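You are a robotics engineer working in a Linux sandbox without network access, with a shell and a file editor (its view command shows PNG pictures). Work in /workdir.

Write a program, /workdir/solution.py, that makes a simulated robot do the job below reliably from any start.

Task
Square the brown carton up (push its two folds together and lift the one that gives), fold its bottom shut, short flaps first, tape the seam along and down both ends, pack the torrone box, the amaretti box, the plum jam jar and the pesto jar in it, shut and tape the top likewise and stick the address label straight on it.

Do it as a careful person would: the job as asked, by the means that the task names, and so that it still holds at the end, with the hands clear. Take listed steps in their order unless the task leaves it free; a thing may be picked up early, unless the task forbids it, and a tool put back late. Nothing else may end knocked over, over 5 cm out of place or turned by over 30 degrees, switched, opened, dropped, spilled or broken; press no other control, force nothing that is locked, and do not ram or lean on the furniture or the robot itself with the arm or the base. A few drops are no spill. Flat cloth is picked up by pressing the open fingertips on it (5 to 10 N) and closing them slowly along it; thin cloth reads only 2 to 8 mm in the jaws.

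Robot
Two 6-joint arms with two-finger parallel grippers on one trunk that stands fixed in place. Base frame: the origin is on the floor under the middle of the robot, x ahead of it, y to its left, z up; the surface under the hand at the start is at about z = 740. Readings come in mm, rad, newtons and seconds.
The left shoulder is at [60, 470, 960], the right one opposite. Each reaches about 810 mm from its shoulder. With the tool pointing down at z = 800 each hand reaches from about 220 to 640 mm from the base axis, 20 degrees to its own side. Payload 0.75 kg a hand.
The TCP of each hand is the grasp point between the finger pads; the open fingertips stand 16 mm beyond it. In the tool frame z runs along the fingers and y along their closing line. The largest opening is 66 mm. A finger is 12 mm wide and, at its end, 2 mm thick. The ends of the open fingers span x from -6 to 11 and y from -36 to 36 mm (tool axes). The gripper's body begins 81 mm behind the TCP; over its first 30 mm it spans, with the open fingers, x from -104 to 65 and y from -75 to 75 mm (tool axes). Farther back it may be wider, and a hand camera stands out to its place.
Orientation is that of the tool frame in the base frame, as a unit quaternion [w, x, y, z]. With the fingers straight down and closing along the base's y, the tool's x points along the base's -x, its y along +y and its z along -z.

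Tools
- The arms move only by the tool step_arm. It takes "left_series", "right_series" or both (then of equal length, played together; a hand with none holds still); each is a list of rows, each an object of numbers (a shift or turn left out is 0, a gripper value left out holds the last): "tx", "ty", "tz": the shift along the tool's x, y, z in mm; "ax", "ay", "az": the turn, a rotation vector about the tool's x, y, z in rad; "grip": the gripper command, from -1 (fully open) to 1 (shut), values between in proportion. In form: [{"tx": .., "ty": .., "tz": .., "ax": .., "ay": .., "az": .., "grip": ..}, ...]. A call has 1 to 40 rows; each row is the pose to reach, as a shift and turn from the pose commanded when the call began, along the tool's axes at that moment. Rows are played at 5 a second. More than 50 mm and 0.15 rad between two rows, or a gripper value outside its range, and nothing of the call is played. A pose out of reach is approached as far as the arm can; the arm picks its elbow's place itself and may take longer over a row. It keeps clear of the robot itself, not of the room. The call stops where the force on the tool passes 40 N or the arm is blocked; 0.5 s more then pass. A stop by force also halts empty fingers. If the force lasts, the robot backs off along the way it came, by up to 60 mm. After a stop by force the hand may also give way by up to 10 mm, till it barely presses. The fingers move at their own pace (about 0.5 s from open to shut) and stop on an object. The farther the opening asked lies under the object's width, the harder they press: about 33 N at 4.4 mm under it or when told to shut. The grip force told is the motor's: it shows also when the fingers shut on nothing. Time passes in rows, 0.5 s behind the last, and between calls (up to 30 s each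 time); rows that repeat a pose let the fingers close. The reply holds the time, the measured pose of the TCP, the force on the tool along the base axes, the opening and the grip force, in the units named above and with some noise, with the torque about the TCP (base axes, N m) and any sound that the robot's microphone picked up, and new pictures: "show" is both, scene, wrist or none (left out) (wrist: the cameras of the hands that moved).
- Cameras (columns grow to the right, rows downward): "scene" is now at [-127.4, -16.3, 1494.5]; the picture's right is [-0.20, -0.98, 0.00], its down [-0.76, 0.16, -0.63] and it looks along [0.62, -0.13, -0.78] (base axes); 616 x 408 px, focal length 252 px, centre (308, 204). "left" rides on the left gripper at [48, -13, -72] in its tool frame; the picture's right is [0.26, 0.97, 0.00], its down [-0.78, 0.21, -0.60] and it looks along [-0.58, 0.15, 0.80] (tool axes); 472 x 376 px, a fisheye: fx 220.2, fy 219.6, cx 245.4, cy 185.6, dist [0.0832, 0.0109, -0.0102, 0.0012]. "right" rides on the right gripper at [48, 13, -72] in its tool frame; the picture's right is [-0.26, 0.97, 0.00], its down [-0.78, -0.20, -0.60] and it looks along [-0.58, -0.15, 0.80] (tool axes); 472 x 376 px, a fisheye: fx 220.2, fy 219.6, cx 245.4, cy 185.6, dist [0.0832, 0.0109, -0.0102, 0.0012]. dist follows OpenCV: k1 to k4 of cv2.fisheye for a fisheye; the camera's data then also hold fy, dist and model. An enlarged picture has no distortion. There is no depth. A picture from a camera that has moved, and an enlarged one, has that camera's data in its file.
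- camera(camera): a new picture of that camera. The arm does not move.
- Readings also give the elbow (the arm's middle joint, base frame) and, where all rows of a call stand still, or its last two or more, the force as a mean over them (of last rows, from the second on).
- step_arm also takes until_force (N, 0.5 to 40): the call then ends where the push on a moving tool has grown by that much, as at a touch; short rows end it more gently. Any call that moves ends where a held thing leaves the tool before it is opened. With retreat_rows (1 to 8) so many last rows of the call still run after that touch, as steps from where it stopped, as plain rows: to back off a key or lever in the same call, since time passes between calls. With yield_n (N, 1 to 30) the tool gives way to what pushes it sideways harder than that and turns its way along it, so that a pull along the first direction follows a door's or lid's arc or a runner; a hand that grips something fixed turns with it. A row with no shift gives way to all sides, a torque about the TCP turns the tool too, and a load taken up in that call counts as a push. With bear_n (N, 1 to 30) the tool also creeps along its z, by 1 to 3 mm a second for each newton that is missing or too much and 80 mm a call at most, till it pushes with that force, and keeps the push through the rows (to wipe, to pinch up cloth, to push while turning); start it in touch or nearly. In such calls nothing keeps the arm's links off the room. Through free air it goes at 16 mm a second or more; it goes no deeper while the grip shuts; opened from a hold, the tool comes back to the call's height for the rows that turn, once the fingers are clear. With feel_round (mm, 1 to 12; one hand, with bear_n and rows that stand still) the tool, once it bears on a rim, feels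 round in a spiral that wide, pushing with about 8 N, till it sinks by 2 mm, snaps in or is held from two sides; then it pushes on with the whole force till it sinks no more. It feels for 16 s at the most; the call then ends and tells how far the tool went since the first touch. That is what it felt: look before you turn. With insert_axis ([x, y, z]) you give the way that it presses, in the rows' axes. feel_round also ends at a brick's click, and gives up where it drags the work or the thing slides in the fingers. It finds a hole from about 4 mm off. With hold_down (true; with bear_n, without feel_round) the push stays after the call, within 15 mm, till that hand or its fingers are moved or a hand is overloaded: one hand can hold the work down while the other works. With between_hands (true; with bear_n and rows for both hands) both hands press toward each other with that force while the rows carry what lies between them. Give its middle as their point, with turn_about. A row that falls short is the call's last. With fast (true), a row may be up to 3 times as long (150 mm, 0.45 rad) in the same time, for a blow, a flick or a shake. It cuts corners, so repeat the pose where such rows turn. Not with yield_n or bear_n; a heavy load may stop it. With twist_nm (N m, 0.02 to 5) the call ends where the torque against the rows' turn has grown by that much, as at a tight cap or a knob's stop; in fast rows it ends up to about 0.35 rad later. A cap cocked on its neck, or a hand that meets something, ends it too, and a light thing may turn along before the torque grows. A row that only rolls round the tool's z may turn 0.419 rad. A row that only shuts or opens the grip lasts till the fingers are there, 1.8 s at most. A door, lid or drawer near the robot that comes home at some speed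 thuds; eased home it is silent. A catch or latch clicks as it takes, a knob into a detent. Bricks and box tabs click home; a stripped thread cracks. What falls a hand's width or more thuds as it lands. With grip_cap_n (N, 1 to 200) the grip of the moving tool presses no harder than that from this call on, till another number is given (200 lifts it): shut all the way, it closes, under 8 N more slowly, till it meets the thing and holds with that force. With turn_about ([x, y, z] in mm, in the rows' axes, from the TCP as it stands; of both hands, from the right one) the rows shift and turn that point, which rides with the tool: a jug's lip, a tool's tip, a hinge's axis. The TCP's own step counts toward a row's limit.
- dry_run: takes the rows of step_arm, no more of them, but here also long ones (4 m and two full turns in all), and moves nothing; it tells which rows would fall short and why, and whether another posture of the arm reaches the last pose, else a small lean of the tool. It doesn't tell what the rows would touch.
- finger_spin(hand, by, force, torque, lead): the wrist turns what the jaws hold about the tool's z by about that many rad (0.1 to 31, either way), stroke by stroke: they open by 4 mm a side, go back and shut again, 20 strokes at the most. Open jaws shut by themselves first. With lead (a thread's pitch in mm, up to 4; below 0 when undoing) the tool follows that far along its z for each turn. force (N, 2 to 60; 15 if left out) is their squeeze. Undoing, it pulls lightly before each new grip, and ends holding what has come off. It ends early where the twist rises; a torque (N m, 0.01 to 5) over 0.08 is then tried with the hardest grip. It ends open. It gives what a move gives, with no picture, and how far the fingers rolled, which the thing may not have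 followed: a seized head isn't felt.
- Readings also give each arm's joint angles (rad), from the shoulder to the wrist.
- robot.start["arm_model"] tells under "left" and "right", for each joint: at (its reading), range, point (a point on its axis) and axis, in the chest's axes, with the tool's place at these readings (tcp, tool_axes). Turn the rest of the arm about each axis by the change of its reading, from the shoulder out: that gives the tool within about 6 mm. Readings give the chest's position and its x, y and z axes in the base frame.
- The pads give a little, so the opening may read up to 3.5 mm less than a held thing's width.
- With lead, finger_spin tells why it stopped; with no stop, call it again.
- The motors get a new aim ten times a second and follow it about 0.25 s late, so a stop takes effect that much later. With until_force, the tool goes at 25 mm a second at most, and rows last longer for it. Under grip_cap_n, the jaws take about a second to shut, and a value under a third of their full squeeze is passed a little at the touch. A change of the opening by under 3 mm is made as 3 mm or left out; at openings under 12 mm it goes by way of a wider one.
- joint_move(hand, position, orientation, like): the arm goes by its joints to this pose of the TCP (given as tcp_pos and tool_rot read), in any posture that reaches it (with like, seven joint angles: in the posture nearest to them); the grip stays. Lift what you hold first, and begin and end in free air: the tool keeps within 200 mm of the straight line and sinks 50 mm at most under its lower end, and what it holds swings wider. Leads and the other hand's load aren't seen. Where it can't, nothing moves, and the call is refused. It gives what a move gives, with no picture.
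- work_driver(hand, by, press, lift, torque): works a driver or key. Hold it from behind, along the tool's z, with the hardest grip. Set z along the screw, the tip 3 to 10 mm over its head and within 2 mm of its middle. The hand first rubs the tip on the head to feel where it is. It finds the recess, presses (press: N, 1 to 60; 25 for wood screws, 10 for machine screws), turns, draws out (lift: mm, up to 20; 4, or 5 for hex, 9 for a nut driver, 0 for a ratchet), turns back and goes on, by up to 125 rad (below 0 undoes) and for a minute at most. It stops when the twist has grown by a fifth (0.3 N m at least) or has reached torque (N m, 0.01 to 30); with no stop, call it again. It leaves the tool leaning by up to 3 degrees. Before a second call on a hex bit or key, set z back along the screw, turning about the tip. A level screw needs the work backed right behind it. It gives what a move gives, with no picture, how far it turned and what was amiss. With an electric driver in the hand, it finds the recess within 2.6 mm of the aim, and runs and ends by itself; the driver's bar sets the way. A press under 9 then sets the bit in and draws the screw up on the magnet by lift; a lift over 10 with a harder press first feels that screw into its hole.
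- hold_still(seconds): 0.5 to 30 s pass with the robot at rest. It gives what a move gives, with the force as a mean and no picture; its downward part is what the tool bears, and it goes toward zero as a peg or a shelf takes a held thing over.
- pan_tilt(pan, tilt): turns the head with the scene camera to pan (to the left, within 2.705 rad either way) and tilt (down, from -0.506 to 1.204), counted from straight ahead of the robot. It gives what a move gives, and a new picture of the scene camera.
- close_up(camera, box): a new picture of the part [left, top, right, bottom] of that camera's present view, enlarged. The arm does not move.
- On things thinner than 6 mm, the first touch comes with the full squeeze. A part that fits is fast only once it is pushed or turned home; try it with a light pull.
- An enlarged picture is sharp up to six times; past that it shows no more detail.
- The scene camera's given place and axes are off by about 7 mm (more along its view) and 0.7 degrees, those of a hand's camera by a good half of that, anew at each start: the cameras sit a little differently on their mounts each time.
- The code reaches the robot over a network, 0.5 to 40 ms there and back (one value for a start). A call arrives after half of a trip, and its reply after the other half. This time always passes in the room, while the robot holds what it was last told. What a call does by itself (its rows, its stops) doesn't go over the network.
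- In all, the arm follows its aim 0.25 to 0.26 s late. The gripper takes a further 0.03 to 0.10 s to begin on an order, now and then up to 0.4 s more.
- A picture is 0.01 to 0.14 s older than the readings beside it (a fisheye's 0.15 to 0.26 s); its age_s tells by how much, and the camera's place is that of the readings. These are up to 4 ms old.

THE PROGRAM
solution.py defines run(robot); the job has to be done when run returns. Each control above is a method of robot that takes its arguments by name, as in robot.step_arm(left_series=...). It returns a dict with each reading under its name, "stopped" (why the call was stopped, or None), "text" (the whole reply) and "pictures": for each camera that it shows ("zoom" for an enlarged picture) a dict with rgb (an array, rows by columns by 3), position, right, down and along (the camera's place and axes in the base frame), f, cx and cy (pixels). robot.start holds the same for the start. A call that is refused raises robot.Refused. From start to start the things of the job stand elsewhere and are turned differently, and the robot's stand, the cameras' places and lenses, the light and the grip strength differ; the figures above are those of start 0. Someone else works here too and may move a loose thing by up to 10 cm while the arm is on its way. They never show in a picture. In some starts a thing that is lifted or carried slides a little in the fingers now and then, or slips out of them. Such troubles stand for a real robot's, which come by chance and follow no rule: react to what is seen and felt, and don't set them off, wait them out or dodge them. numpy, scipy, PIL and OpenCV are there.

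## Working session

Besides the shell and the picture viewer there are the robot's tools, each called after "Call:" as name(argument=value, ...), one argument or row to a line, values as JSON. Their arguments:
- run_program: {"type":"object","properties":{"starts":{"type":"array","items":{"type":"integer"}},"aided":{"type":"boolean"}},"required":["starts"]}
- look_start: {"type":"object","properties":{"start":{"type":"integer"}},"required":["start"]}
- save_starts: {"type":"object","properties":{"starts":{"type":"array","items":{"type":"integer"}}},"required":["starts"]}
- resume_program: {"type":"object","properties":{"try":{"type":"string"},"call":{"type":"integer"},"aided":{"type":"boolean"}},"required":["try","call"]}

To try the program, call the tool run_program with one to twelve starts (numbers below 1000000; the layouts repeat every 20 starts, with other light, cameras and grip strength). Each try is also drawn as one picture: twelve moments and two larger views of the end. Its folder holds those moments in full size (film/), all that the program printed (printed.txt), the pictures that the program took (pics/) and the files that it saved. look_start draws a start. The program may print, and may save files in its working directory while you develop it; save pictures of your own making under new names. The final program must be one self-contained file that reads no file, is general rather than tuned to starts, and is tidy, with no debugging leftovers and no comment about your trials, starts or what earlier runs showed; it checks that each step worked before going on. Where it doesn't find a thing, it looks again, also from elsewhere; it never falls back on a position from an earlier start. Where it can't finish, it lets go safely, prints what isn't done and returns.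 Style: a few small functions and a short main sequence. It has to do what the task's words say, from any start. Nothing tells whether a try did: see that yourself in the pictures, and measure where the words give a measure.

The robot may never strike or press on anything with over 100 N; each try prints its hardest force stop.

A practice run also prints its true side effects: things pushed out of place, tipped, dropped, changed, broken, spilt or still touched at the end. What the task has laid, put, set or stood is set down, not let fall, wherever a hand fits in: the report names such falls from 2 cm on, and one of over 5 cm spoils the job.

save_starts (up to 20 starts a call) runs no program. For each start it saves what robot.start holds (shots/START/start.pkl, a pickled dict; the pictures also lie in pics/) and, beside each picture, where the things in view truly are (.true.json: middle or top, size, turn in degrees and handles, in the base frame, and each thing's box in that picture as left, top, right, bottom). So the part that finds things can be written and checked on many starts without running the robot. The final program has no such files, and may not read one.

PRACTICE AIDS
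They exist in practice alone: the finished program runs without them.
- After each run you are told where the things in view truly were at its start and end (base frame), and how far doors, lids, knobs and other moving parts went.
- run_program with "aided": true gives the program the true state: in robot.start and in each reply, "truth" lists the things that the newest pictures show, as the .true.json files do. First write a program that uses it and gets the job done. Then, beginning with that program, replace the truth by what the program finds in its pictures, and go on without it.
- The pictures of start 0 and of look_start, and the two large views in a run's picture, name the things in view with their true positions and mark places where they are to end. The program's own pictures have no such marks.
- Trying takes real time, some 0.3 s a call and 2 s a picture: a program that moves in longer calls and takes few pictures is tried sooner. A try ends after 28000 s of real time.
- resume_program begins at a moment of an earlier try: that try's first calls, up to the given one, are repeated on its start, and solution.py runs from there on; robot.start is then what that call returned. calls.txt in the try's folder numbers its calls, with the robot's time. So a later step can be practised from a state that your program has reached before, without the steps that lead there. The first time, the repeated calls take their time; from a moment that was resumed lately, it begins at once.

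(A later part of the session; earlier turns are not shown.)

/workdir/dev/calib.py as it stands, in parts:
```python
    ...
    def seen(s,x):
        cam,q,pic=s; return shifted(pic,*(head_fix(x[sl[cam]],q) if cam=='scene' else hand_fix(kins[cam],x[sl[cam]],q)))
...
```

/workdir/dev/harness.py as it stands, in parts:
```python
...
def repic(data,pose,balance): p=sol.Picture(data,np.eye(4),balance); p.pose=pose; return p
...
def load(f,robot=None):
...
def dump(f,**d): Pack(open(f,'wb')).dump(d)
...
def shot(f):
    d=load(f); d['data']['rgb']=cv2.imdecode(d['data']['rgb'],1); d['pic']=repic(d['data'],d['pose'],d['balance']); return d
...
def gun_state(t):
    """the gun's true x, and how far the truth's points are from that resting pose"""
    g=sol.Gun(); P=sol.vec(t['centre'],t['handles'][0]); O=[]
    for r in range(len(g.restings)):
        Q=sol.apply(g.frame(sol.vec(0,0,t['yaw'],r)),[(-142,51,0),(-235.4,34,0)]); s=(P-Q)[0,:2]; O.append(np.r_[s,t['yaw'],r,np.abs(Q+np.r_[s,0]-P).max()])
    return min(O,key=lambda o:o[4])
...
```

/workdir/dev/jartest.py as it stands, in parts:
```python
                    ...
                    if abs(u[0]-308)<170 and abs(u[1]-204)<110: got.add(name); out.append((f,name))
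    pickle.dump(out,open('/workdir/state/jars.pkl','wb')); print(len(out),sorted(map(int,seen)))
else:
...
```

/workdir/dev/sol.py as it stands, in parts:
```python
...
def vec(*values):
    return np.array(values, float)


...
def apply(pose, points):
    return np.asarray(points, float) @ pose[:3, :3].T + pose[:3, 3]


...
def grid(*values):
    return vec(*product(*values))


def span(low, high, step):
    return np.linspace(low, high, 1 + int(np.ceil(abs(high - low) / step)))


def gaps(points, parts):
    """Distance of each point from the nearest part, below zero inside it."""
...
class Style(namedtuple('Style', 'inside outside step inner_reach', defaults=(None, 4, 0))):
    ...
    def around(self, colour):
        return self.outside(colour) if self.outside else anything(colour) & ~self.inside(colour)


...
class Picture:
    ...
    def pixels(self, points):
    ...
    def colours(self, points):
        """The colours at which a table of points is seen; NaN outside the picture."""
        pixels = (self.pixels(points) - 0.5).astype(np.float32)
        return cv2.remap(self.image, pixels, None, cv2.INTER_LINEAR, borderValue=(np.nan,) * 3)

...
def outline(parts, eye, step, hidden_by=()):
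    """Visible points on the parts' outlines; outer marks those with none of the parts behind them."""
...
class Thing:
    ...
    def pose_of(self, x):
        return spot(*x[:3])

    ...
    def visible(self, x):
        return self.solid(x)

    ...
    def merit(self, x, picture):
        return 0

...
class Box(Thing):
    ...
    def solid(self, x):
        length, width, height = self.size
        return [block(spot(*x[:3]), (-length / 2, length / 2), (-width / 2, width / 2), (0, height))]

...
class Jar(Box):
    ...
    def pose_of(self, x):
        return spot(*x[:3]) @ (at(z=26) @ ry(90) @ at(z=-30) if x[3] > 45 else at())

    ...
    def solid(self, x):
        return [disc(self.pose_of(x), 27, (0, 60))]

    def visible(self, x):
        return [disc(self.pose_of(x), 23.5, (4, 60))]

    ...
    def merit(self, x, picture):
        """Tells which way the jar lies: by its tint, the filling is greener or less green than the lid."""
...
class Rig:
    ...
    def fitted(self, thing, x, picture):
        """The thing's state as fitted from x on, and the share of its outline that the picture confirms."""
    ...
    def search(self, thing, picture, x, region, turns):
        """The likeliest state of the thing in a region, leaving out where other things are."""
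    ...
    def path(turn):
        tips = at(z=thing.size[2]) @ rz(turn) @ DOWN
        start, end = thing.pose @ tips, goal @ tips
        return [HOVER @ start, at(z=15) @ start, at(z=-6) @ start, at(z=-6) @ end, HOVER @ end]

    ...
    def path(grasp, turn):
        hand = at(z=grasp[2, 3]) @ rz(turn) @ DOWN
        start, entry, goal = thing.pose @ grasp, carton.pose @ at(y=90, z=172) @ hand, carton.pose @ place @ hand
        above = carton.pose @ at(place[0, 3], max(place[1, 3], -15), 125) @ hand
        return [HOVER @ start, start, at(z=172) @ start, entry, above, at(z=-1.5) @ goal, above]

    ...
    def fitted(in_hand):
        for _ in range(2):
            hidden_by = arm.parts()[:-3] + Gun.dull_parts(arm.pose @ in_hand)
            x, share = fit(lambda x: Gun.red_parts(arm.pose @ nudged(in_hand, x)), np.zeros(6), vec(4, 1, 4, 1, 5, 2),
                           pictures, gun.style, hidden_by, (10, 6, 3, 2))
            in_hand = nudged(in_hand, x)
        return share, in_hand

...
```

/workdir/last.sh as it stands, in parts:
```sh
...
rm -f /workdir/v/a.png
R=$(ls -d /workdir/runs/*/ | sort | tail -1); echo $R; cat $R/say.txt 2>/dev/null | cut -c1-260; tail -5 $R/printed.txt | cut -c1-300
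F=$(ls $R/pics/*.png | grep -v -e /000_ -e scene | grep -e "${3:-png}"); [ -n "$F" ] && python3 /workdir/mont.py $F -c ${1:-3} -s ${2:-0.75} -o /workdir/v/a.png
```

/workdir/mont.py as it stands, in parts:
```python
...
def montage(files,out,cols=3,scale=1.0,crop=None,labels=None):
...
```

View /workdir/v/a.png

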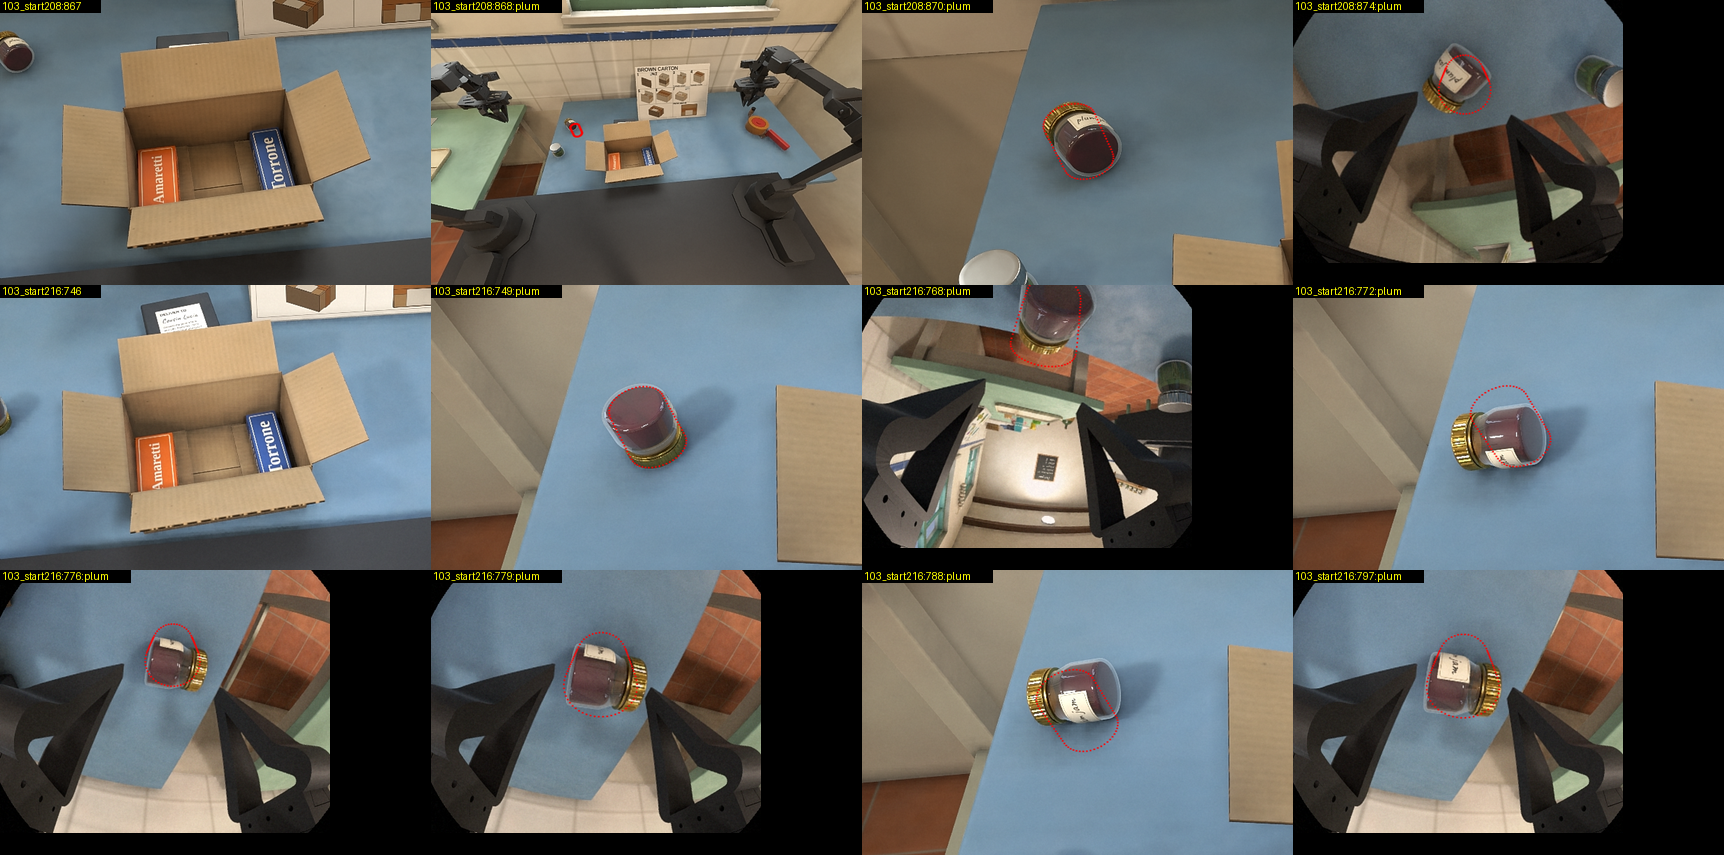

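```bash
cd /workdir; cat src/p3.py; ls dev; cat dev/jartest2.py 2>/dev/null | head -50
```

```text
# -------------------------------------------------------------------------------------------------------- vision

TABLE_COLOUR = vec(120, 148, 168)
Edges = namedtuple('Edges', 'owner local points outward outer')


class Style(namedtuple('Style', 'inside outside step inner_reach', defaults=(None, 4, 0))):
    """How a thing looks: its colours, those beside it (None: any other), the spacing of points on its outline,
    and within what reach the edges between its own parts are trusted."""

    def around(self, colour):
        return self.outside(colour) if self.outside else anything(colour) & ~self.inside(colour)


def warmth(colour):
    return np.log((colour[..., 0] + 6) / (colour[..., 2] + 6))


def greenness(colour):
    return np.log((colour[..., 1] + 6) / np.sqrt((colour[..., 0] + 6) * (colour[..., 2] + 6)))


def is_table(colour):
    return (np.abs(warmth(colour) + 0.44) < 0.26) & (greenness(colour) > -0.02) & (colour[..., 2] > 60)


def off_table(colour):
    return anything(colour) & ~is_table(colour)


def is_card(colour):
    return (np.abs(warmth(colour) - 0.62) < 0.38) & (greenness(colour) > -0.05) & (colour[..., 0] > 40)


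def is_lit_card(colour):
    return is_card(colour) | (warmth(colour) > 0.08) & (colour[..., 0] > 200)


def is_red(colour):
    return (warmth(colour) > 0.45) & (greenness(colour) < -0.2 * warmth(colour))


def is_orange(colour):
    least = np.where(colour[..., 0] > 215, 0.27, 0.5)
    return (warmth(colour) > least) & (np.abs(greenness(colour)) < 0.25 * warmth(colour))


def is_warm(colour):
    return warmth(colour) > 0.02


def is_blue(colour):
    return (warmth(colour) < -0.25) & (greenness(colour) < -0.02) & (colour[..., 2] > 60)


def is_white(colour):
    return (np.abs(warmth(colour) - 0.05) < 0.2) & (colour.min(-1) > 140)


def is_lid(colour):
    return (warmth(colour) > -0.16) & (colour[..., 1] > 70)


def is_metal(colour):
    return is_lid(colour) & ~is_orange(colour)


def is_jar(colour):
    return off_table(colour) & ~is_orange(colour) & ~is_blue(colour)


def anything(colour):
    return np.isfinite(colour[..., 0])


class Picture:
    """A picture with its camera's place; fix corrects the place that the robot told."""

    def __init__(self, data, fix, balance=1.0):
        self.data, self.balance = data, balance
        self.told = axes(data['right'], data['down'], data['along'], data['position'])
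        self.pose = fix @ self.told

    @cached_property
    def image(self):
        return cv2.GaussianBlur((self.data['rgb'] * self.balance).astype(np.float32), (0, 0), 0.7)

    @property
    def eye(self):
        return self.pose[:3, 3]

    def pixels(self, points):
        x, y, z = np.moveaxis((points - self.eye) @ self.pose[:3, :3], -1, 0)
        data, scale = self.data, 1 / np.maximum(z, 1e-3)
        if data.get('model') == 'fisheye':
            radius = np.hypot(x, y) + 1e-9
            angle = np.minimum(np.arctan2(radius, z), 1.5)
            scale = angle * np.polyval([*data['dist'][::-1], 1], angle ** 2) / radius
        return np.stack([data['cx'] + data['f'] * x * scale, data['cy'] + data.get('fy', data['f']) * y * scale], -1)

    def colours(self, points):
        """The colours at which a table of points is seen; NaN outside the picture."""
        pixels = (self.pixels(points) - 0.5).astype(np.float32)
        return cv2.remap(self.image, pixels, None, cv2.INTER_LINEAR, borderValue=(np.nan,) * 3)

    def from_above(self, xs, ys, z=TABLE):
        return self.colours(np.stack(np.broadcast_arrays(xs[:, None], ys, z), -1))


@cache
def prism(sides):
    """Face normals of the prism whose faces lie at distance 1, and its edges with the two faces of each."""
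    angles = np.arange(sides) * 2 * np.pi / sides
    normals = np.r_[np.c_[np.cos(angles), np.sin(angles), 0 * angles], [(0, 0, 1), (0, 0, -1)]]
    corners = apply(rz(180 / sides), normals[:sides]) / np.cos(np.pi / sides)
    top, bottom, edges = corners + (0, 0, 1), corners - (0, 0, 1), []
    for i in range(sides):
        edges += [(top[i - 1], top[i], i, sides), (bottom[i - 1], bottom[i], i, sides + 1),
                  (top[i], bottom[i], i, (i + 1) % sides)]
    return normals, edges


def first_hit(eye, points, parts):
    """Share of the way from the eye to each point at which a part is first met; inf where none is."""
    hit = np.full(len(points), np.inf)
    for pose, half, sides in parts:
        faces = pose[:3, :3] / half @ prism(sides)[0].T
        slope = (points - eye) @ faces + 1e-12
        share = (1 - (eye - pose[:3, 3]) @ faces) / slope
        near, far = np.where(slope < 0, share, 0).max(1), np.where(slope > 0, share, np.inf).min(1)
        hit = np.where(near < far, np.minimum(hit, near), hit)
    return hit


def in_front(parts, eye):
    """Small copies of the parts close to the eye, which cover the same pixels."""
    return [Part(at(*0.9 * (eye - pose[:3, 3])) @ pose, 0.1 * half, sides) for pose, half, sides in parts]


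def on_parts(parts, owner, local):
    poses = vec(*(part.pose for part in parts))[owner]
    return np.einsum('nij,nj->ni', poses[:, :3, :3], local) + poses[:, :3, 3]


def outline(parts, eye, step, hidden_by=()):
    """Visible points on the parts' outlines; outer marks those with none of the parts behind them."""
    found = []
    for number, (pose, half, sides) in enumerate(parts):
        normals, edges = prism(sides)
        view = apply(inv(pose), eye)
        facing = normals @ (view / half) > 1
        for a, b, one, other in edges:
            a, b = a * half, b * half
            if facing[one] != facing[other] and (sides > 4 or norm(b - a) > 6):
                count = 1 + int(norm(b - a) / step)
                out = unit(np.cross(b - a, a - view))
                out = pose[:3, :3] @ out * np.sign(out @ a)
                found += [(number, a + (b - a) * (i + 0.5) / count, out) for i in range(count)]
    owner, local, outward = map(np.array, zip(*found))
    points = on_parts(parts, owner, local)
    hit = first_hit(eye, points + 0.3 * outward, parts)
    outer = np.isinf(hit) & np.isinf(first_hit(eye, points + 5 * outward, parts))
    seen = (hit > 1) & (first_hit(eye, points, hidden_by) > 1)
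    return Edges(owner[seen], local[seen], points[seen], outward[seen], outer[seen])


def colour_steps(picture, edges, reach, style):
    """For each edge point the offset in mm and the strength of the sharpest fitting colour step within reach."""
    check(len(edges.points), 'a thing is hidden')
    quarter = np.median(norm(edges.points - picture.eye, axis=1)) / picture.data['f'] / 4
    count = 10 + int(max(6, reach / quarter))
    offsets = np.arange(-count, count + 1) * quarter
    colours = picture.colours(edges.points[:, None] + offsets[:, None] * edges.outward[:, None])
    within, beyond = colours[:, :-20], colours[:, 20:]
    strength = np.sum((colours[:, 7:-13] - colours[:, 13:-7]) * unit(within - beyond + 1e-3), 2)
    fitting = style.inside(within) & np.where(edges.outer[:, None], style.around(beyond), style.inside(beyond))
    strength = np.where(fitting & np.isfinite(strength), strength, 0)
    return offsets[10:-10][strength.argmax(1)], strength.max(1)


def edge_planes(picture, parts, reach, style, hidden_by=()):
    """The edges found near the parts' outline, each as the normal of a plane through the camera, in its axes."""
    edges = outline(parts, picture.eye, style.step, hidden_by)
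    offset, strength = colour_steps(picture, edges, reach, style)
    good = (strength > 4) & (edges.outer | (reach < style.inner_reach))
    rays = edges.points - picture.eye
    normals = edges.outward - rays * (offset / np.sum(rays ** 2, 1))[:, None]
    return edges.owner[good], edges.local[good], normals[good] @ picture.pose[:3, :3]


def plane_misses(pose, parts, owner, local, normals):
    return np.sum((on_parts(parts, owner, local) - pose[:3, 3]) @ pose[:3, :3] * normals, 1)


def robust_solve(misses, x, prior, spread, scale):
    """A few Gauss-Newton steps in which misses beyond scale count less and less."""
    for _ in range(3):
        now = misses(x)
        slopes = vec(*(misses(x + nudge) - now for nudge in 0.01 * np.eye(len(x)))) / 0.01
        weighted = slopes / (1 + (now / scale) ** 2)
        x = x - np.linalg.solve(weighted @ slopes.T + np.diag(spread ** -2.0),
                                weighted @ now + (x - prior) / spread ** 2)
    return x


def fit(shape, x, spread, pictures, style, hidden_by, reaches=(14, 7, 3.5, 2.5)):
    """Fits shape(x) to the edges in the pictures; returns x and the share of its visible outline that is confirmed."""
    def misses(x):
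        parts = shape(x)
        return np.concatenate([plane_misses(picture.pose, parts, *planes) for picture, planes in zip(pictures, found)])

    prior = x
    for reach in reaches:
        found = [edge_planes(picture, shape(x), reach, style, hidden_by) for picture in pictures]
        x = robust_solve(misses, x, prior, spread, reach / 4)
    confirmed, expected = 0, 0
    for picture in pictures:
        edges = outline(shape(x), picture.eye, style.step, hidden_by)
        offset, strength = colour_steps(picture, edges, 4, style)
        confirmed += np.sum(edges.outer & (strength > 4) & (np.abs(offset) < 2.5))
        expected += np.sum(edges.outer & anything(picture.colours(edges.points[None])[0]))
    return x, confirmed / max(expected, 25)


def sweep(picture, thing, trials, places):
    """Tries the thing in each trial state at all these places; returns the state that suits the picture best."""
    def suits(within, beyond):
        """What lies outside the picture counts a little, so that a thing is not drawn into it."""
        return np.where(anything(within + beyond), style.inside(within) & style.around(beyond), 0.4)

    options, style = [], thing.rough_style
    for trial in trials:
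        x = np.r_[places.mean(0), trial]
        edges = outline(thing.visible(x), picture.eye, 2 * style.step, thing.screens(x))
        if not edges.outer.any():
            continue
        points, outward = edges.points[edges.outer], edges.outward[edges.outer] * style.step
        moved = points + np.c_[places - places.mean(0), np.zeros(len(places))][:, None]
        score = np.mean([suits(picture.colours(moved - margin * outward), picture.colours(moved + margin * outward))
                         for margin in (0.75, 1.75)], (0, 2))
        x = np.r_[places[score.argmax()], trial]
        options.append((score.max() + thing.merit(x, picture), x))
    return max(options, key=lambda option: option[0])[1]


__pycache__
after.py
air.py
base.py
cal.pkl
calib.py
calls.py
drops.py
droptest.py
ed.py
exp_lay.py
fake.py
farflap.py
fitarm.py
flap2.py
flap3.py
flap4.py
flap5.py
flapdata.py
flaptest.py
fric.py
geo.py
goodsdata.py
goodstest.py
gunerr.py
guntest.py
gunx.py
harness.py
holdsearch.py
jarcol.py
jartest.py
jartest2.py
kin.py
labelf.py
labeltest.py
lay.py
look.py
looktest.py
mask.py
motion.py
ov.py
pics.py
plot.py
scan.py
scan2.py
scan3.py
scan4.py
searchtest.py
sol.py
stress.py
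stroke.py
t1.py
t2.py
t3.py
t4.py
t5.py
t6.py
t7.py
t8.py
tapeprof.py
tapetest.py
tcal.py
tfind.py
vision.py
world.py
from goodsdata import *
import sol
def both(rig,g,pic):
    out=[]
    for tr in ([(0,0)],grid(span(0,345,15),[90])):
        g.trials=lambda x,t:tr; ms={}
        g.dropped=True; s=rig.search(g,pic,g.x,g.x[:2,None]+(-30,30),[0]); m=g.merit(s,pic)
        e=outline(g.visible(s),pic.eye,8); P,O=e.points[e.outer][None],e.outward[e.outer]*4; st=g.rough_style
        sc=np.mean([st.inside(pic.colours(P-k*O))&st.around(pic.colours(P+k*O)) for k in(.75,1.75)]); out+=[sc,m]
    del g.trials; return '%.2f+%.2f | %.2f+%.2f  d %.2f'%(*out,out[0]+out[1]-out[2]-out[3])
for run,n,k,tx in (('086',247,2,(332,209,-9)),('086',291,3,(301,119,180)),('084_start8',240,3,(236,172,90)),('084_start8',245,3,(236,172,90)),('086',252,2,(332,209,-9))):
    d=shot(glob.glob(f'/workdir/runs/{run}*/shots/{n:04d}.pkl')[0]); rig=d['rig']; g=rig.goods[k]; g.x=vec(tx[0]+15,tx[1]-12,0,0); print('LYING',g.name,both(rig,g,d['pic']))
for d in data(('084*','082*','080*')):
    rig=d['rig']
    for g in rig.goods[2:]:
        t=d['T'].get(g.name)
        if d['kind']!='zoom' or not t or g.x is None or abs(t['centre'][2]-770)>1.5 or norm(d['pic'].pixels(vec(*t['centre']))-(308,204))>160 or norm(g.x[:2]-t['centre'][:2])>20: continue
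        print(d['f'][14:24],d['f'][-8:-4],g.name[:4],both(rig,g,d['pic']))
```

```bash
cd /workdir/dev; cat goodsdata.py; sed -n 1,200p harness.py | head -130; python3 - <<'E'
from harness import *
for n in (749,772,788):
    d=shot(glob.glob(f'/workdir/runs/103_start216/shots/{n:04d}.pkl')[0]); print(d['kind'],d['T'].get('plum jam jar'))
d=shot(glob.glob(f'/workdir/runs/103_start208/shots/0870.pkl')[0]); print(d['T'].get('plum jam jar'),d['T'].get('pesto jar'))
E
```

```text
"""collects pictures with the true places of the goods (in the program's frame, roughly)"""
import sys; sys.path.insert(0,'/workdir/dev')
from harness import *
from sol import *
def data(pat=('056*','084*','082*','080*')):
    for p in pat:
      for run in sorted(glob.glob('/workdir/runs/'+p)):
        for f in sorted(glob.glob(run+'/shots/*.pkl')):
            d=load(f); rig=d['rig']
            if not rig.head_errors.any() or not any(g.name in d['T'] for g in rig.goods): continue
            d=shot(f); d['f']=f; d['kind']='hand' if d['data'].get('model')=='fisheye' else 'over' if d['data']['f']<300 else 'zoom'; yield d
if __name__=='__main__':
    S={}
    for d in data():
        for g in d['rig'].goods:
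            t=d['T'].get(g.name)
            if not t or t['centre'][2]>775 or d['rig'].carton.stance!='flat': continue
            P=at(*t['centre'][:2],TABLE+g.size[2])@rz(t['yaw']); pts=apply(P,grid(span(-.3,.3,.1)*g.size[0],span(-.25,.25,.1)*g.size[1],[0]))
            if (first_hit(d['pic'].eye,pts,[TRUNK,*d['rig'].left.parts(),*d['rig'].right.parts()])<1).any() or (d['kind']=='hand' and norm(pts[0]-d['pic'].eye)>260): continue
            c=d['pic'].colours(pts[None])[0]
            if not np.isfinite(c).all(): continue
            w=warmth(c); k=np.argsort(w)[{'t':len(w)//5,'a':-len(w)//5}.get(g.name[0],len(w)//2)]
            S.setdefault((g.name[:4],d['kind']=='hand'),[]).append([w[k],greenness(c[k]),*c[k]])
    np.set_printoptions(precision=2)
    for k,v in sorted(S.items()): print(k,len(v),*[np.percentile(v,p,0) for p in(1,10,50,90,99)],sep=' ')
"""dev wrapper round sol.py: logs calls, pictures and checkpoints; can begin at a checkpoint"""
import sys,os,pickle,shutil,traceback,time,glob,numpy as np,cv2
sys.path.insert(0,'/workdir/dev')
import sol
np.set_printoptions(precision=1,suppress=True,linewidth=220)
def say(*a):
    with open('say.txt','a') as f: print(*a,file=f)
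class Log:
    def __init__(s,robot,n=0):
        s.r=robot; s.start=robot.start; s.Refused=robot.Refused; s.f=open('log.pkl','wb'); s.n=n; s.T={}; s.fresh=[]; s.t=0; s.put('start',{},robot.start)
    def put(s,name,kw,r):
        d={k:v for k,v in r.items() if k!='pictures'}; s.t=r.get('time',s.t)
        if 'left_wrist_force' in r: s.last=d
        if r.get('pictures'):
            s.fresh=[]
            for t in r.get('truth',[]): k=t['name'].replace('brown carton','C'); s.T[k]=t; s.fresh.append(k)
        if r.get('stopped'): say('  !! stopped',s.n,r['stopped'][:70])
        for k in r:
            if 'sound' in k or 'reach' in k: say('  !',s.n,k,str(r[k])[:150])
        pickle.dump((s.n,name,kw,d),s.f); s.f.flush()
    def __getattr__(s,name):
        def call(**kw):
            try: r=getattr(s.r,name)(**kw)
            except s.Refused as e: say('  !! refused',s.n,name,str(e)[:200]); raise
            s.n+=1; s.put(name,kw,r); return r
        return call
def readlog(run):
    out=[];f=open(run+'/log.pkl','rb')
    while True:
        try: out.append(pickle.load(f))
        except EOFError: return out
class Pack(pickle.Pickler):
    def persistent_id(s,o): return 'robot' if isinstance(o,Log) else None
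    def reducer_override(s,o):
        if isinstance(o,sol.Style): return type(None),()
        if isinstance(o,sol.Picture): return repic,(o.data,o.pose,o.balance)
        return NotImplemented
def repic(data,pose,balance): p=sol.Picture(data,np.eye(4),balance); p.pose=pose; return p
class Unpack(pickle.Unpickler):
    def find_class(s,m,n):
        if m=='sol' and not hasattr(sol,n): return sol.Thing
        return super().find_class(m,n)
    def persistent_load(s,k): return s.robot
def load(f,robot=None):
    u=Unpack(open(f,'rb')); u.robot=robot; d=u.load(); rig=d['rig']
    class R: start=pickle.load(open('/workdir/shots/0/start.pkl','rb'))
    new=sol.Rig(R)
    for k,v in new.__dict__.items():
        if k not in rig.__dict__: setattr(rig,k,v)
        for a,b in zip(*(([v],[getattr(rig,k)]) if not isinstance(v,(list,tuple)) else (v,getattr(rig,k)))):
            if isinstance(a,(sol.Thing,sol.Arm)):
                for kk,vv in a.__dict__.items(): b.__dict__.setdefault(kk,vv)
    for g,n in zip(rig.goods,new.goods):
        g.__class__,g.colour,g.name,g.size=type(n),n.colour,n.name,n.size; [g.__dict__.pop(k,0) for k in ('style','spread','turns','region','enough')]
        if isinstance(g,sol.Jar) and g.x is not None and len(g.x)==3: g.x=np.r_[g.x,0]
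    if np.shape(getattr(rig,'gun_home',0))==(4,4): rig.gun_home=np.r_[rig.gun_home[:2,3],sol.yaw_of(rig.gun_home)]
    if rig.gun.x is not None and len(rig.gun.x)==3: rig.gun.x=np.r_[rig.gun.x,0]
    if rig.gun.x is not None and rig.gun.x[3]>10: rig.gun.x[3]={180:1,90:2,270:3}[round(rig.gun.x[3])]
    if not hasattr(rig,'busy') and hasattr(rig,'opening_place'): rig.busy=sol.work_points(rig)
    if np.shape(getattr(rig,'gun_home',0))==(3,): rig.gun_home=np.r_[rig.gun_home,0]
    return d
def dump(f,**d): Pack(open(f,'wb')).dump(d)
def wrap(owner,name,after=None,before=None):
    f=getattr(owner,name)
    def g(*a,**k):
        if before: before(*a,**k)
        r=f(*a,**k)
        if after: after(r,*a,**k)
        return r
    g.__name__=name; setattr(owner,name,g)
def mark(rig,tag):
    """a checkpoint that resume_program can begin from"""
    rig.wait(0.5); dump(f'ck_{tag}.pkl',rig=rig,n=rig.robot.n,t=rig.robot.t); say(f'== {tag} call {rig.robot.n} t {rig.robot.t:.0f} real {time.time()-T0:.0f}')
CON=[]; LAST=[0]; T0=time.time(); TAPING=(-204,34)
def begin(robot,ck=None):
    shutil.copy('/workdir/dev/sol.py','sol_used.py'); os.makedirs('shots',exist_ok=True); L=Log(robot)
    if ck:
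        q=sol.vec(*robot.start['right_joint angles'],*robot.start['left_joint angles']).reshape(2,7)[:,sol.JOINTS]
        c=[load(f,L) for r in ck[0].split() for f in glob.glob(f"/workdir/runs/{r}*/ck_{ck[1]}.pkl")]
        d=min(c,key=lambda d:sol.norm(q-[d['rig'].right.q,d['rig'].left.q])+abs(d.get('t',robot.start['time'])-robot.start['time'])*1e-3); rig=d['rig']; L.n=d['n']
        if hasattr(rig,'taping_place'): rig.taping_place=sol.spot(rig.taping_place[0,3],*TAPING)
    else: rig=sol.Rig(L)
    def keep(p,rig,camera,data,fix):
        p.data['n']=L.n; d=dict(data); d['rgb']=cv2.imencode('.png',data['rgb'])[1]; hv=rig.head_view; rig.head_view=None
        dump(f'shots/{L.n:04d}.pkl',rig=rig,camera=camera,data=d,pose=p.pose,balance=p.balance,T={k:L.T[k] for k in L.fresh}); rig.head_view=hv
    if 'FAKE' not in os.environ: wrap(sol.Rig,'picture',keep)
    return rig
def shot(f):
    d=load(f); d['data']['rgb']=cv2.imdecode(d['data']['rgb'],1); d['pic']=repic(d['data'],d['pose'],d['balance']); return d
def overlay(pic,parts,col=(255,0,0),im=None,k=1,hidden=()):
    if im is None: im=cv2.resize(pic.data['rgb'],None,fx=k,fy=k,interpolation=cv2.INTER_CUBIC)
    for u in pic.pixels(sol.outline(parts,pic.eye,4,hidden).points): cv2.circle(im,tuple(np.clip((u*k-.5)*16,-1e5,1e5).astype(int)),10,col,-1,cv2.LINE_AA,4)
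    return im
def true_of(th,T):
    """the true x of a thing as far as the truth list gives it"""
    from sol import vec,rz,apply,norm,wrapped
    if isinstance(th,sol.Carton):
        if 'C' not in T: return None
        c,yaw=vec(*T['C']['centre']),T['C']['yaw']+90
        if th.stance in('flat','lying'): return np.r_[c[:2],yaw]
        yaw=wrapped(yaw-th.x[2],180)+th.x[2]; return min((np.r_[c[:2]+s*apply(rz(yaw),(81.7,0,0))[:2],yaw] for s in(1,-1)),key=lambda x:norm(x-th.x[:3]))
    if isinstance(th,sol.Gun):
        t=T.get('red tape gun'); return t and gun_state(t)[:3]
    if isinstance(th,sol.Label):
        t=T.get('address label'); return t and np.r_[t['centre'][:2],wrapped(t['yaw']+90-th.x[2],180)+th.x[2]]
    t=T.get(th.name)
    if isinstance(th,sol.Box) and t: return np.r_[t['centre'][:2],th.x[2] if isinstance(th,sol.Jar) else wrapped(t['yaw']-th.x[2],180)+th.x[2]]
def gun_state(t):
    """the gun's true x, and how far the truth's points are from that resting pose"""
    g=sol.Gun(); P=sol.vec(t['centre'],t['handles'][0]); O=[]
    for r in range(len(g.restings)):
        Q=sol.apply(g.frame(sol.vec(0,0,t['yaw'],r)),[(-142,51,0),(-235.4,34,0)]); s=(P-Q)[0,:2]; O.append(np.r_[s,t['yaw'],r,np.abs(Q+np.r_[s,0]-P).max()])
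    return min(O,key=lambda o:o[4])
def joints_of(T):
    ab=lambda n:''.join({'back':'k','bottom':'B'}.get(w,w[0]) for w in n.split()[1:-1])
    return ' '.join(f"{ab(n)}{t['now']:.0f}" for n,t in sorted(T.items()) if 'now' in t and abs(t['now'])>2.5)
def I(x): return '['+' '.join(f'{v:.0f}' for v in x)+']'
def watch(verbose=2):
    share=[0]; wrap(sol,'fit',lambda r,*a,**k:share.__setitem__(0,r[1]))
    def after(ok,rig,th,x,pic):
        x=x[0]
        L=rig.robot; T={k:L.T[k] for k in L.fresh}; t=true_of(th,T) if ok else None; e=None if t is None else th.x[:3]-t
        if e is not None: e[2]=sol.wrapped(e[2])
        if th is rig.gun and 'red tape gun' in T and (th.fallen or not ok or sol.Gun.spread is None or gun_state(T['red tape gun'])[3:].max()>6): return say(f"   {L.n} {'hand' if pic.data.get('model')=='fisheye' else 'head'} gun {'' if ok else 'MISS '}{share[0]:.2f}",I(th.x if ok else x),'true',I(gun_state(T['red tape gun'])))
        if th is rig.carton and th.stance=='flat' and e is not None: rig.gauge=e
        if not ok or verbose>1 or isinstance(th,sol.Carton) and th.stance!='flat' and verbose or e is not None and hasattr(rig,'gun_home') and np.abs(e-(0 if th is rig.carton else getattr(rig,'gauge',0))).max()>(7 if verbose else 99):
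            say(f"   {L.n} {'hand' if pic.data.get('model')=='fisheye' else 'head'} {th.name[:7]} {'' if ok else 'MISS '}{share[0]:.2f}",I(th.x if ok else x),'' if e is None else 'err'+I(e),joints_of(T) if isinstance(th,sol.Carton) else '')
    wrap(sol.Rig,'measure',after)
    wrap(sol,'tape_contrast',lambda r,*a:CON.append(r))
    f0=sol.check_tapeTraceback (most recent call last):
  File "<stdin>", line 3, in <module>
KeyError: 'kind'
```

```bash
cd /workdir/dev; python3 - <<'E'
from harness import *
for n in (729,749,772,788):
    d=shot(glob.glob(f'/workdir/runs/103_start216/shots/{n:04d}.pkl')[0]); print(d['T'].get('plum jam jar'))
d=shot(glob.glob(f'/workdir/runs/103_start208/shots/0870.pkl')[0]); print(d['T'].get('plum jam jar'),d['T'].get('pesto jar'))
E
df -h /workdir | tail -1
```

```text
{'name': 'plum jam jar', 'centre': [573.0, 306.0, 770.0], 'size': [54.0, 54.0, 60.0], 'yaw': -101.0, 'tilt': 0, 'foot_top_z': [740.0, 800.0]}
{'name': 'plum jam jar', 'centre': [450.0, 352.0, 770.0], 'size': [54.0, 54.0, 60.0], 'yaw': -124.0, 'tilt': 180, 'foot_top_z': [740.0, 800.0]}
{'name': 'plum jam jar', 'centre': [438.0, 372.0, 767.0], 'size': [54.0, 54.0, 60.0], 'yaw': 169.0, 'tilt': 94, 'foot_top_z': [730.0, 803.0]}
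{'name': 'plum jam jar', 'centre': [448.0, 372.0, 767.0], 'size': [54.0, 54.0, 60.0], 'yaw': 69.0, 'tilt': 94, 'foot_top_z': [737.0, 797.0]}
{'name': 'plum jam jar', 'centre': [626.0, 354.0, 767.0], 'size': [54.0, 54.0, 60.0], 'yaw': -58.0, 'tilt': 94, 'foot_top_z': [727.0, 807.0]} {'name': 'pesto jar', 'centre': [441.0, 389.0, 770.0], 'size': [54.0, 54.0, 60.0], 'yaw': -163.0, 'tilt': 0, 'foot_top_z': [740.0, 800.0]}
/dev/vda        252G   11G   71G  13% /
```

```bash
cd /workdir/dev; cat > jardata.py <<'E'
"""head zooms with a jar of known tilt near their middle -> jars.pkl"""
from harness import *
from sol import *
out=[]
for run in sorted(glob.glob('/workdir/runs/*')):
    if int(run.split('/')[-1][:3])<80: continue
    for f in sorted(glob.glob(run+'/shots/*.pkl')):
        try: d=load(f)
        except Exception: continue
        rig=d['rig']
        if not d['T']: break
        if not rig.head_errors.any() or d['data'].get('model')=='fisheye' or d['data']['f']<600: continue
        for k,g in enumerate(rig.goods[2:]):
            t=d['T'].get(g.name)
            if not t or t['centre'][2]>772 or g.x is None or t['centre'][1]<-150: continue
            if gaps(vec(*t['centre'])[None],rig.carton.solid(rig.carton.x)).min()<30 and rig.carton.stance=='upright': continue
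            if norm(repic(d['data'],d['pose'],1).pixels(vec(*t['centre']))-(308,204))<150: out.append((f,k+2,t))
pickle.dump(out,open('jars.pkl','wb'))
import collections; print(collections.Counter((t['name'][:4],round(t['tilt']/45)*45) for f,k,t in out))
E
time python3 jardata.py
```

```text
Counter({('plum', 0): 317, ('pest', 0): 207, ('plum', 90): 44, ('pest', 90): 12, ('plum', 180): 2})
real	1m2.028s
user	0m51.200s
sys	0m5.971s
```

```bash
cd /workdir/dev; cat > jartest3.py <<'E'
"""best state of each class for each saved jar picture, with features -> jarfeat.pkl"""
from harness import *
from sol import *
from multiprocessing import Pool
D=pickle.load(open('jars.pkl','rb'))
D=[s for i,s in enumerate(D) if s[2]['tilt']>20 or i%3==0]
def one(s):
    f,k,t=s; d=shot(f); rig=d['rig']; g=rig.goods[k]; pic=d['pic']; out=[]
    g.x=vec(*t['centre'][:2],0,0); g.dropped=True
    for tr in ([(0,0)],grid(span(0,345,15),[90])):
        g.trials=lambda x,t:tr
        x=rig.search(g,pic,g.x,g.x[:2,None]+(-30,30),[0]); m=g.merit(x,pic)
        e=outline(g.visible(x),pic.eye,8); P,O=e.points[e.outer][None],e.outward[e.outer]*4; st=g.rough_style
        sc=np.mean([st.inside(pic.colours(P-k*O))&st.around(pic.colours(P+k*O)) for k in(.75,1.75)])
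        out.append((x,sc,m,rig.fitted(g,x,pic)[1]))
    return f,k,t,out
if __name__=='__main__':
    R=Pool(2).map(one,D); pickle.dump(R,open('jarfeat.pkl','wb'))
    for c in (0,90,180):
        M=[(o[0][1]+o[0][2]-o[1][1]-o[1][2],f,t,o) for f,k,t,o in R if abs(t['tilt']-c)<45]; M.sort(key=lambda m:m[0]*(1 if c==0 else -1))
        print(c,len(M))
        for m,f,t,o in M[:8]: print('  %.2f'%m,f[14:26],f[-8:-4],t['name'][:4],*('%.2f+%.2f s%.2f |'%r[1:] for r in o))
E
time python3 jartest3.py
```

```text
0 176
  -0.68 088_start4/s 0114 plum 0.11+-0.33 s0.04 | 0.23+0.24 s0.12 |
  -0.61 088_start0/s 0111 plum 0.10+-0.30 s0.09 | 0.20+0.21 s0.27 |
  -0.53 093_start119 0109 plum 0.23+-0.32 s0.12 | 0.28+0.16 s0.25 |
  -0.35 088_start5/s 0108 plum 0.05+-0.14 s0.08 | 0.19+0.07 s0.04 |
  -0.35 090_start5/s 0108 plum 0.05+-0.15 s0.08 | 0.20+0.05 s0.23 |
  -0.26 093_start114 0116 plum 0.16+-0.17 s0.04 | 0.30+-0.05 s0.31 |
  -0.12 103_start205 0110 pest 0.05+-0.10 s0.11 | 0.16+-0.09 s0.09 |
  -0.12 093_start116 0225 plum 0.74+-0.28 s1.00 | 0.62+-0.05 s0.85 |
90 56
  0.11 103_start208 0887 plum 0.70+0.29 s0.56 | 0.70+0.18 s0.62 |
  0.08 103_start208 0902 plum 0.68+0.30 s0.52 | 0.72+0.17 s0.72 |
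  0.07 103_start205 1015 pest 0.65+0.38 s0.56 | 0.68+0.28 s0.85 |
  0.07 103_start205 1016 pest 0.65+0.38 s0.44 | 0.68+0.28 s0.85 |
  0.06 103_start208 0915 plum 0.66+0.30 s0.56 | 0.72+0.17 s0.72 |
  0.04 103_start208 0927 plum 0.66+0.30 s0.60 | 0.75+0.17 s0.72 |
  0.02 103_start208 0869 plum 0.71+0.30 s0.50 | 0.72+0.27 s0.69 |
  -0.03 103_start208 0870 plum 0.70+0.30 s0.52 | 0.75+0.27 s0.68 |
180 2
  -0.31 103_start216 0749 plum 0.79+-0.28 s0.94 | 0.80+0.02 s0.58 |
  -0.32 103_start216 0748 plum 0.79+-0.28 s0.92 | 0.80+0.03 s0.58 |/workdir/dev/sol.py:117: RuntimeWarning: invalid value encountered in matmul
  return Part(pose @ at(*ranges.mean(1)), np.ptp(ranges, axis=1) / 2, sides)
/workdir/dev/sol.py:467: RuntimeWarning: invalid value encountered in matmul
  return [Part(at(*0.9 * (eye - pose[:3, 3])) @ pose, 0.1 * half, sides) for pose, half, sides in parts]

real	0m18.923s
user	0m36.230s
sys	0m0.316s
```

```bash
cd /workdir/dev; python3 - <<'E'
import pickle,numpy as np
R=[r for r in pickle.load(open('jarfeat.pkl','rb')) if max(r[3][0][1],r[3][1][1])>.4]
for name,F in (('share',lambda o:o[0][3]-o[1][3]),('sum',lambda o:sum(o[0][1:])-sum(o[1][1:]))):
  for c in (0,90,180):
    M=[(F(o),f,t,o) for f,k,t,o in R if abs(t['tilt']-c)<45]; M.sort(key=lambda m:m[0]*(1 if c==0 else -1))
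    print(name,c,len(M))
    for m,f,t,o in M[:6]: print('  %.2f'%m,f[14:26],f[-8:-4],t['name'][:4],*('%.2f+%.2f s%.2f |'%r[1:] for r in o))
for c in (0,90): print(c,np.percentile([o[0][3] for f,k,t,o in R if abs(t['tilt']-c)<45],[0,2,5,10,50,90,98,100]).round(2))
E
```

```text
share 0 134
  -0.85 084_start7/s 0146 plum 0.59+0.57 s0.00 | 0.38+0.23 s0.85 |
  -0.50 103_start212 0817 plum 0.84+0.51 s0.40 | 0.84+0.04 s0.90 |
  -0.11 094_start119 0570 plum 0.59+0.46 s0.64 | 0.56+0.08 s0.75 |
  0.00 084_start3/s 0108 plum 0.85+0.48 s0.00 | 0.75+-0.02 s0.00 |
  0.00 084_start4/s 0106 plum 0.53+0.39 s0.00 | 0.38+0.08 s0.00 |
  0.00 084_start8/s 0104 plum 0.85+0.59 s0.00 | 0.84+0.08 s0.00 |
share 90 56
  0.32 103_start213 1075 plum 0.42+-0.31 s0.78 | 0.64+0.31 s0.46 |
  0.30 103_start213 1087 plum 0.42+-0.32 s0.74 | 0.65+0.31 s0.44 |
  0.25 103_start213 1055 plum 0.42+-0.32 s0.74 | 0.66+0.30 s0.49 |
  0.25 103_start213 1088 plum 0.42+-0.32 s0.76 | 0.64+0.30 s0.51 |
  0.23 103_start213 1054 plum 0.41+-0.32 s0.70 | 0.65+0.31 s0.47 |
  0.20 103_start213 1074 plum 0.41+-0.31 s0.74 | 0.64+0.31 s0.54 |
share 180 2
  0.36 103_start216 0749 plum 0.79+-0.28 s0.94 | 0.80+0.02 s0.58 |
  0.34 103_start216 0748 plum 0.79+-0.28 s0.92 | 0.80+0.03 s0.58 |
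sum 0 134
  -0.29 084_start7/s 0146 plum 0.59+0.57 s0.00 | 0.38+0.23 s0.85 |
  -0.03 103_start212 0817 plum 0.84+0.51 s0.40 | 0.84+0.04 s0.90 |
  0.00 087_start13/ 0112 plum 0.86+0.48 s0.36 | 0.86+0.48 s0.36 |
  0.00 087_start3/s 0111 pest 0.88+0.29 s1.00 | 0.88+0.29 s1.00 |
  0.00 087_start5/s 0107 pest 0.80+0.22 s1.00 | 0.80+0.22 s1.00 |
  0.00 088_start13/ 0112 plum 0.88+0.47 s0.28 | 0.88+0.47 s0.28 |
sum 90 56
  0.05 103_start208 0887 plum 0.70+0.29 s0.56 | 0.70+0.18 s0.62 |
  -0.01 086_start0/s 0291 pest 0.62+-0.13 s0.60 | 0.59+-0.04 s0.55 |
  -0.08 103_start208 0927 plum 0.66+0.30 s0.60 | 0.75+0.17 s0.72 |
  -0.09 103_start208 0915 plum 0.66+0.30 s0.56 | 0.72+0.17 s0.72 |
  -0.12 103_start208 0902 plum 0.68+0.30 s0.52 | 0.72+0.17 s0.72 |
  -0.15 103_start208 0901 plum 0.68+0.30 s0.56 | 0.72+0.27 s0.68 |
sum 180 2
  0.05 103_start216 0749 plum 0.79+-0.28 s0.94 | 0.80+0.02 s0.58 |
  0.02 103_start216 0748 plum 0.79+-0.28 s0.92 | 0.80+0.03 s0.58 |
0 [0.   0.   0.56 0.96 1.   1.   1.   1.  ]
90 [0.12 0.2  0.24 0.27 0.56 0.72 0.78 0.78]
```

```bash
cd /workdir/dev; cat > jartest4.py <<'E'
from harness import *
from sol import *
from PIL import Image
sys.path.insert(0,'/workdir'); from mont import montage
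R=[r for r in pickle.load(open('jarfeat.pkl','rb')) if max(r[3][0][1],r[3][1][1])>.4]
ims=[];L=[];seen=set()
for f,k,t,o in R:
    key=(f.split('/')[3],k,t['tilt']>45,round(t['centre'][0]/30))
    if key in seen or (t['tilt']<45 and len([l for l in L if l[0]=='0'])>27): continue
    seen.add(key); d=shot(f); u=d['pic'].pixels(vec(*t['centre'])); r=45*d['data']['f']/norm(d['pic'].eye-t['centre'])
    ims.append(Image.fromarray(d['data']['rgb']).crop((u[0]-r,u[1]-r,u[0]+r,u[1]+r)).resize((130,130))); L.append(f"{t['tilt']} {f[14:17]}_{f.split('start')[1].split('/')[0]}:{int(f[-8:-4])}")
montage(ims,'/workdir/v/a.png',10,1,labels=L)
E
python3 jartest4.py
```

```text
(no output)
```

View /workdir/v/a.png

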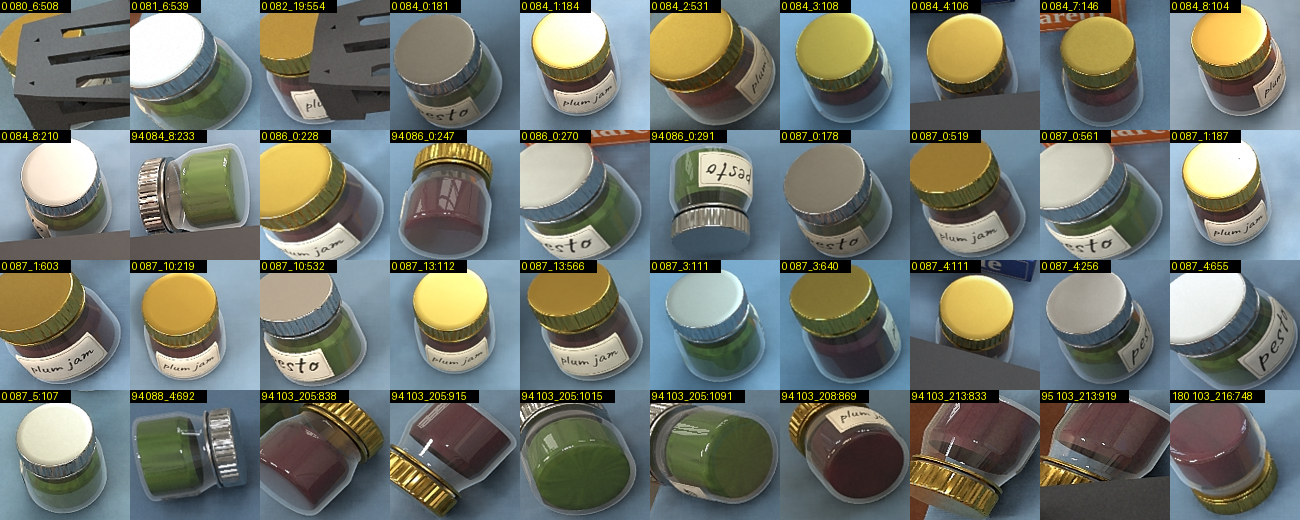

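```bash
cd /workdir/dev; cat > jartest5.py <<'E'
from harness import *
from sol import *
R=[r for r in pickle.load(open('jarfeat.pkl','rb')) if max(r[3][0][1],r[3][1][1])>.4]
def rough(g,x,pic):
    c=pic.colours(apply(g.pose_of(x),grid(span(-14,14,2),span(-14,14,2),[60]))[None])[0]
    return np.nanmean(np.abs(np.log((c+6)/(np.nanmedian(c,0)+6))))
O=[]
for f,k,t,o in R:
    d=shot(f); g=d['rig'].goods[k]; x=o[0][0]; g.x=x; xf=d['rig'].fitted(g,x,d['pic'])[0]
    O.append((t['tilt'],rough(g,x,d['pic']),rough(g,xf,d['pic']),o[0][1]+o[0][2]-o[1][1]-o[1][2],f[14:26],f[-8:-4]))
for c in (0,90,180):
    M=sorted([o for o in O if abs(o[0]-c)<45],key=lambda o:o[1]*(-1 if c==0 else 1))
    print(c,np.percentile([o[1] for o in M],[0,5,50,90,95,100]).round(2).tolist(),np.percentile([o[2] for o in M],[0,5,50,90,95,100]).round(2).tolist())
    for o in M[:7]: print('   %d %.2f %.2f m %.2f'%o[:4],*o[4:])
E
python3 jartest5.py 2>&1 | grep -v Warn
```

```text
  return Part(pose @ at(*ranges.mean(1)), np.ptp(ranges, axis=1) / 2, sides)
  return [Part(at(*0.9 * (eye - pose[:3, 3])) @ pose, 0.1 * half, sides) for pose, half, sides in parts]
0 [0.0, 0.01, 0.03, 0.05, 0.07, 0.51] [0.0, 0.0, 0.02, 0.04, 0.05, 0.09]
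   0 0.51 0.00 m -0.00 093_start116 0153
   0 0.18 0.04 m 0.03 087_start4/s 0111
   0 0.12 0.05 m 0.27 088_start14/ 0107
   0 0.12 0.09 m 0.08 080_start6/s 0508
   0 0.12 0.02 m 0.35 094_start114 0113
   0 0.11 0.02 m 0.37 094_start114 0138
   0 0.08 0.08 m 0.56 084_start7/s 0146
90 [0.1, 0.13, 0.23, 0.46, 0.47, 0.47] [0.11, 0.13, 0.22, 0.42, 0.42, 0.45]
   94 0.10 0.12 m -0.90 088_start4/s 0692
   94 0.10 0.12 m -0.89 088_start4/s 0693
   95 0.13 0.15 m -0.41 103_start213 0920
   95 0.13 0.15 m -0.42 103_start213 0919
   94 0.14 0.11 m -1.29 103_start205 0871
   94 0.14 0.14 m -0.98 103_start213 0833
   94 0.14 0.14 m -0.88 103_start213 0854
180 [0.03, 0.03, 0.03, 0.03, 0.03, 0.03] [0.03, 0.03, 0.03, 0.03, 0.03, 0.03]
   180 0.03 0.03 m -0.32 103_start216 0748
   180 0.03 0.03 m -0.31 103_start216 0749
```

```bash
cd /workdir/dev; cat > gundata.py <<'E'
"""head pictures with the gun fallen (and some with it right) -> guns.pkl"""
from harness import *
from sol import *
out=[]
for run in sorted(glob.glob('/workdir/runs/*')):
    if int(run.split('/')[-1][:3])<87: continue
    last=None
    for f in sorted(glob.glob(run+'/shots/*.pkl')):
        try: d=load(f)
        except Exception: continue
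        rig=d['rig']
        if not d['T']: break
        t=d['T'].get('red tape gun')
        if not t or not rig.head_errors.any() or d['data'].get('model')=='fisheye' or d['data']['f']<400 or rig.right.held or rig.gun.x is None: continue
        s=gun_state(t)
        if s[4]>9 or norm(repic(d['data'],d['pose'],1).pixels(vec(*t['centre']))-(308,204))>130: continue
        if last is not None and norm(s[:4]-last[:4])<8 and s[3]==last[3]: continue
        last=s; out.append((f,s))
pickle.dump(out,open('guns.pkl','wb'))
import collections; print(collections.Counter(s[3] for f,s in out))
from PIL import Image
sys.path.insert(0,'/workdir'); from mont import montage
S=[o for o in out if o[1][3]>=2][:24]
montage([Image.fromarray(shot(f)['data']['rgb']) for f,s in S],'/workdir/v/a.png',6,.45,labels=[f"{s[3]:.0f} {f[14:17]}_{f.split('start')[1].split('/')[0]}:{int(f[-8:-4])}" for f,s in S])
E
time python3 gundata.py
```

```text
Counter({np.float64(0.0): 116, np.float64(3.0): 24, np.float64(1.0): 12, np.float64(4.0): 1})
real	0m43.264s
user	0m36.769s
sys	0m4.456s
```

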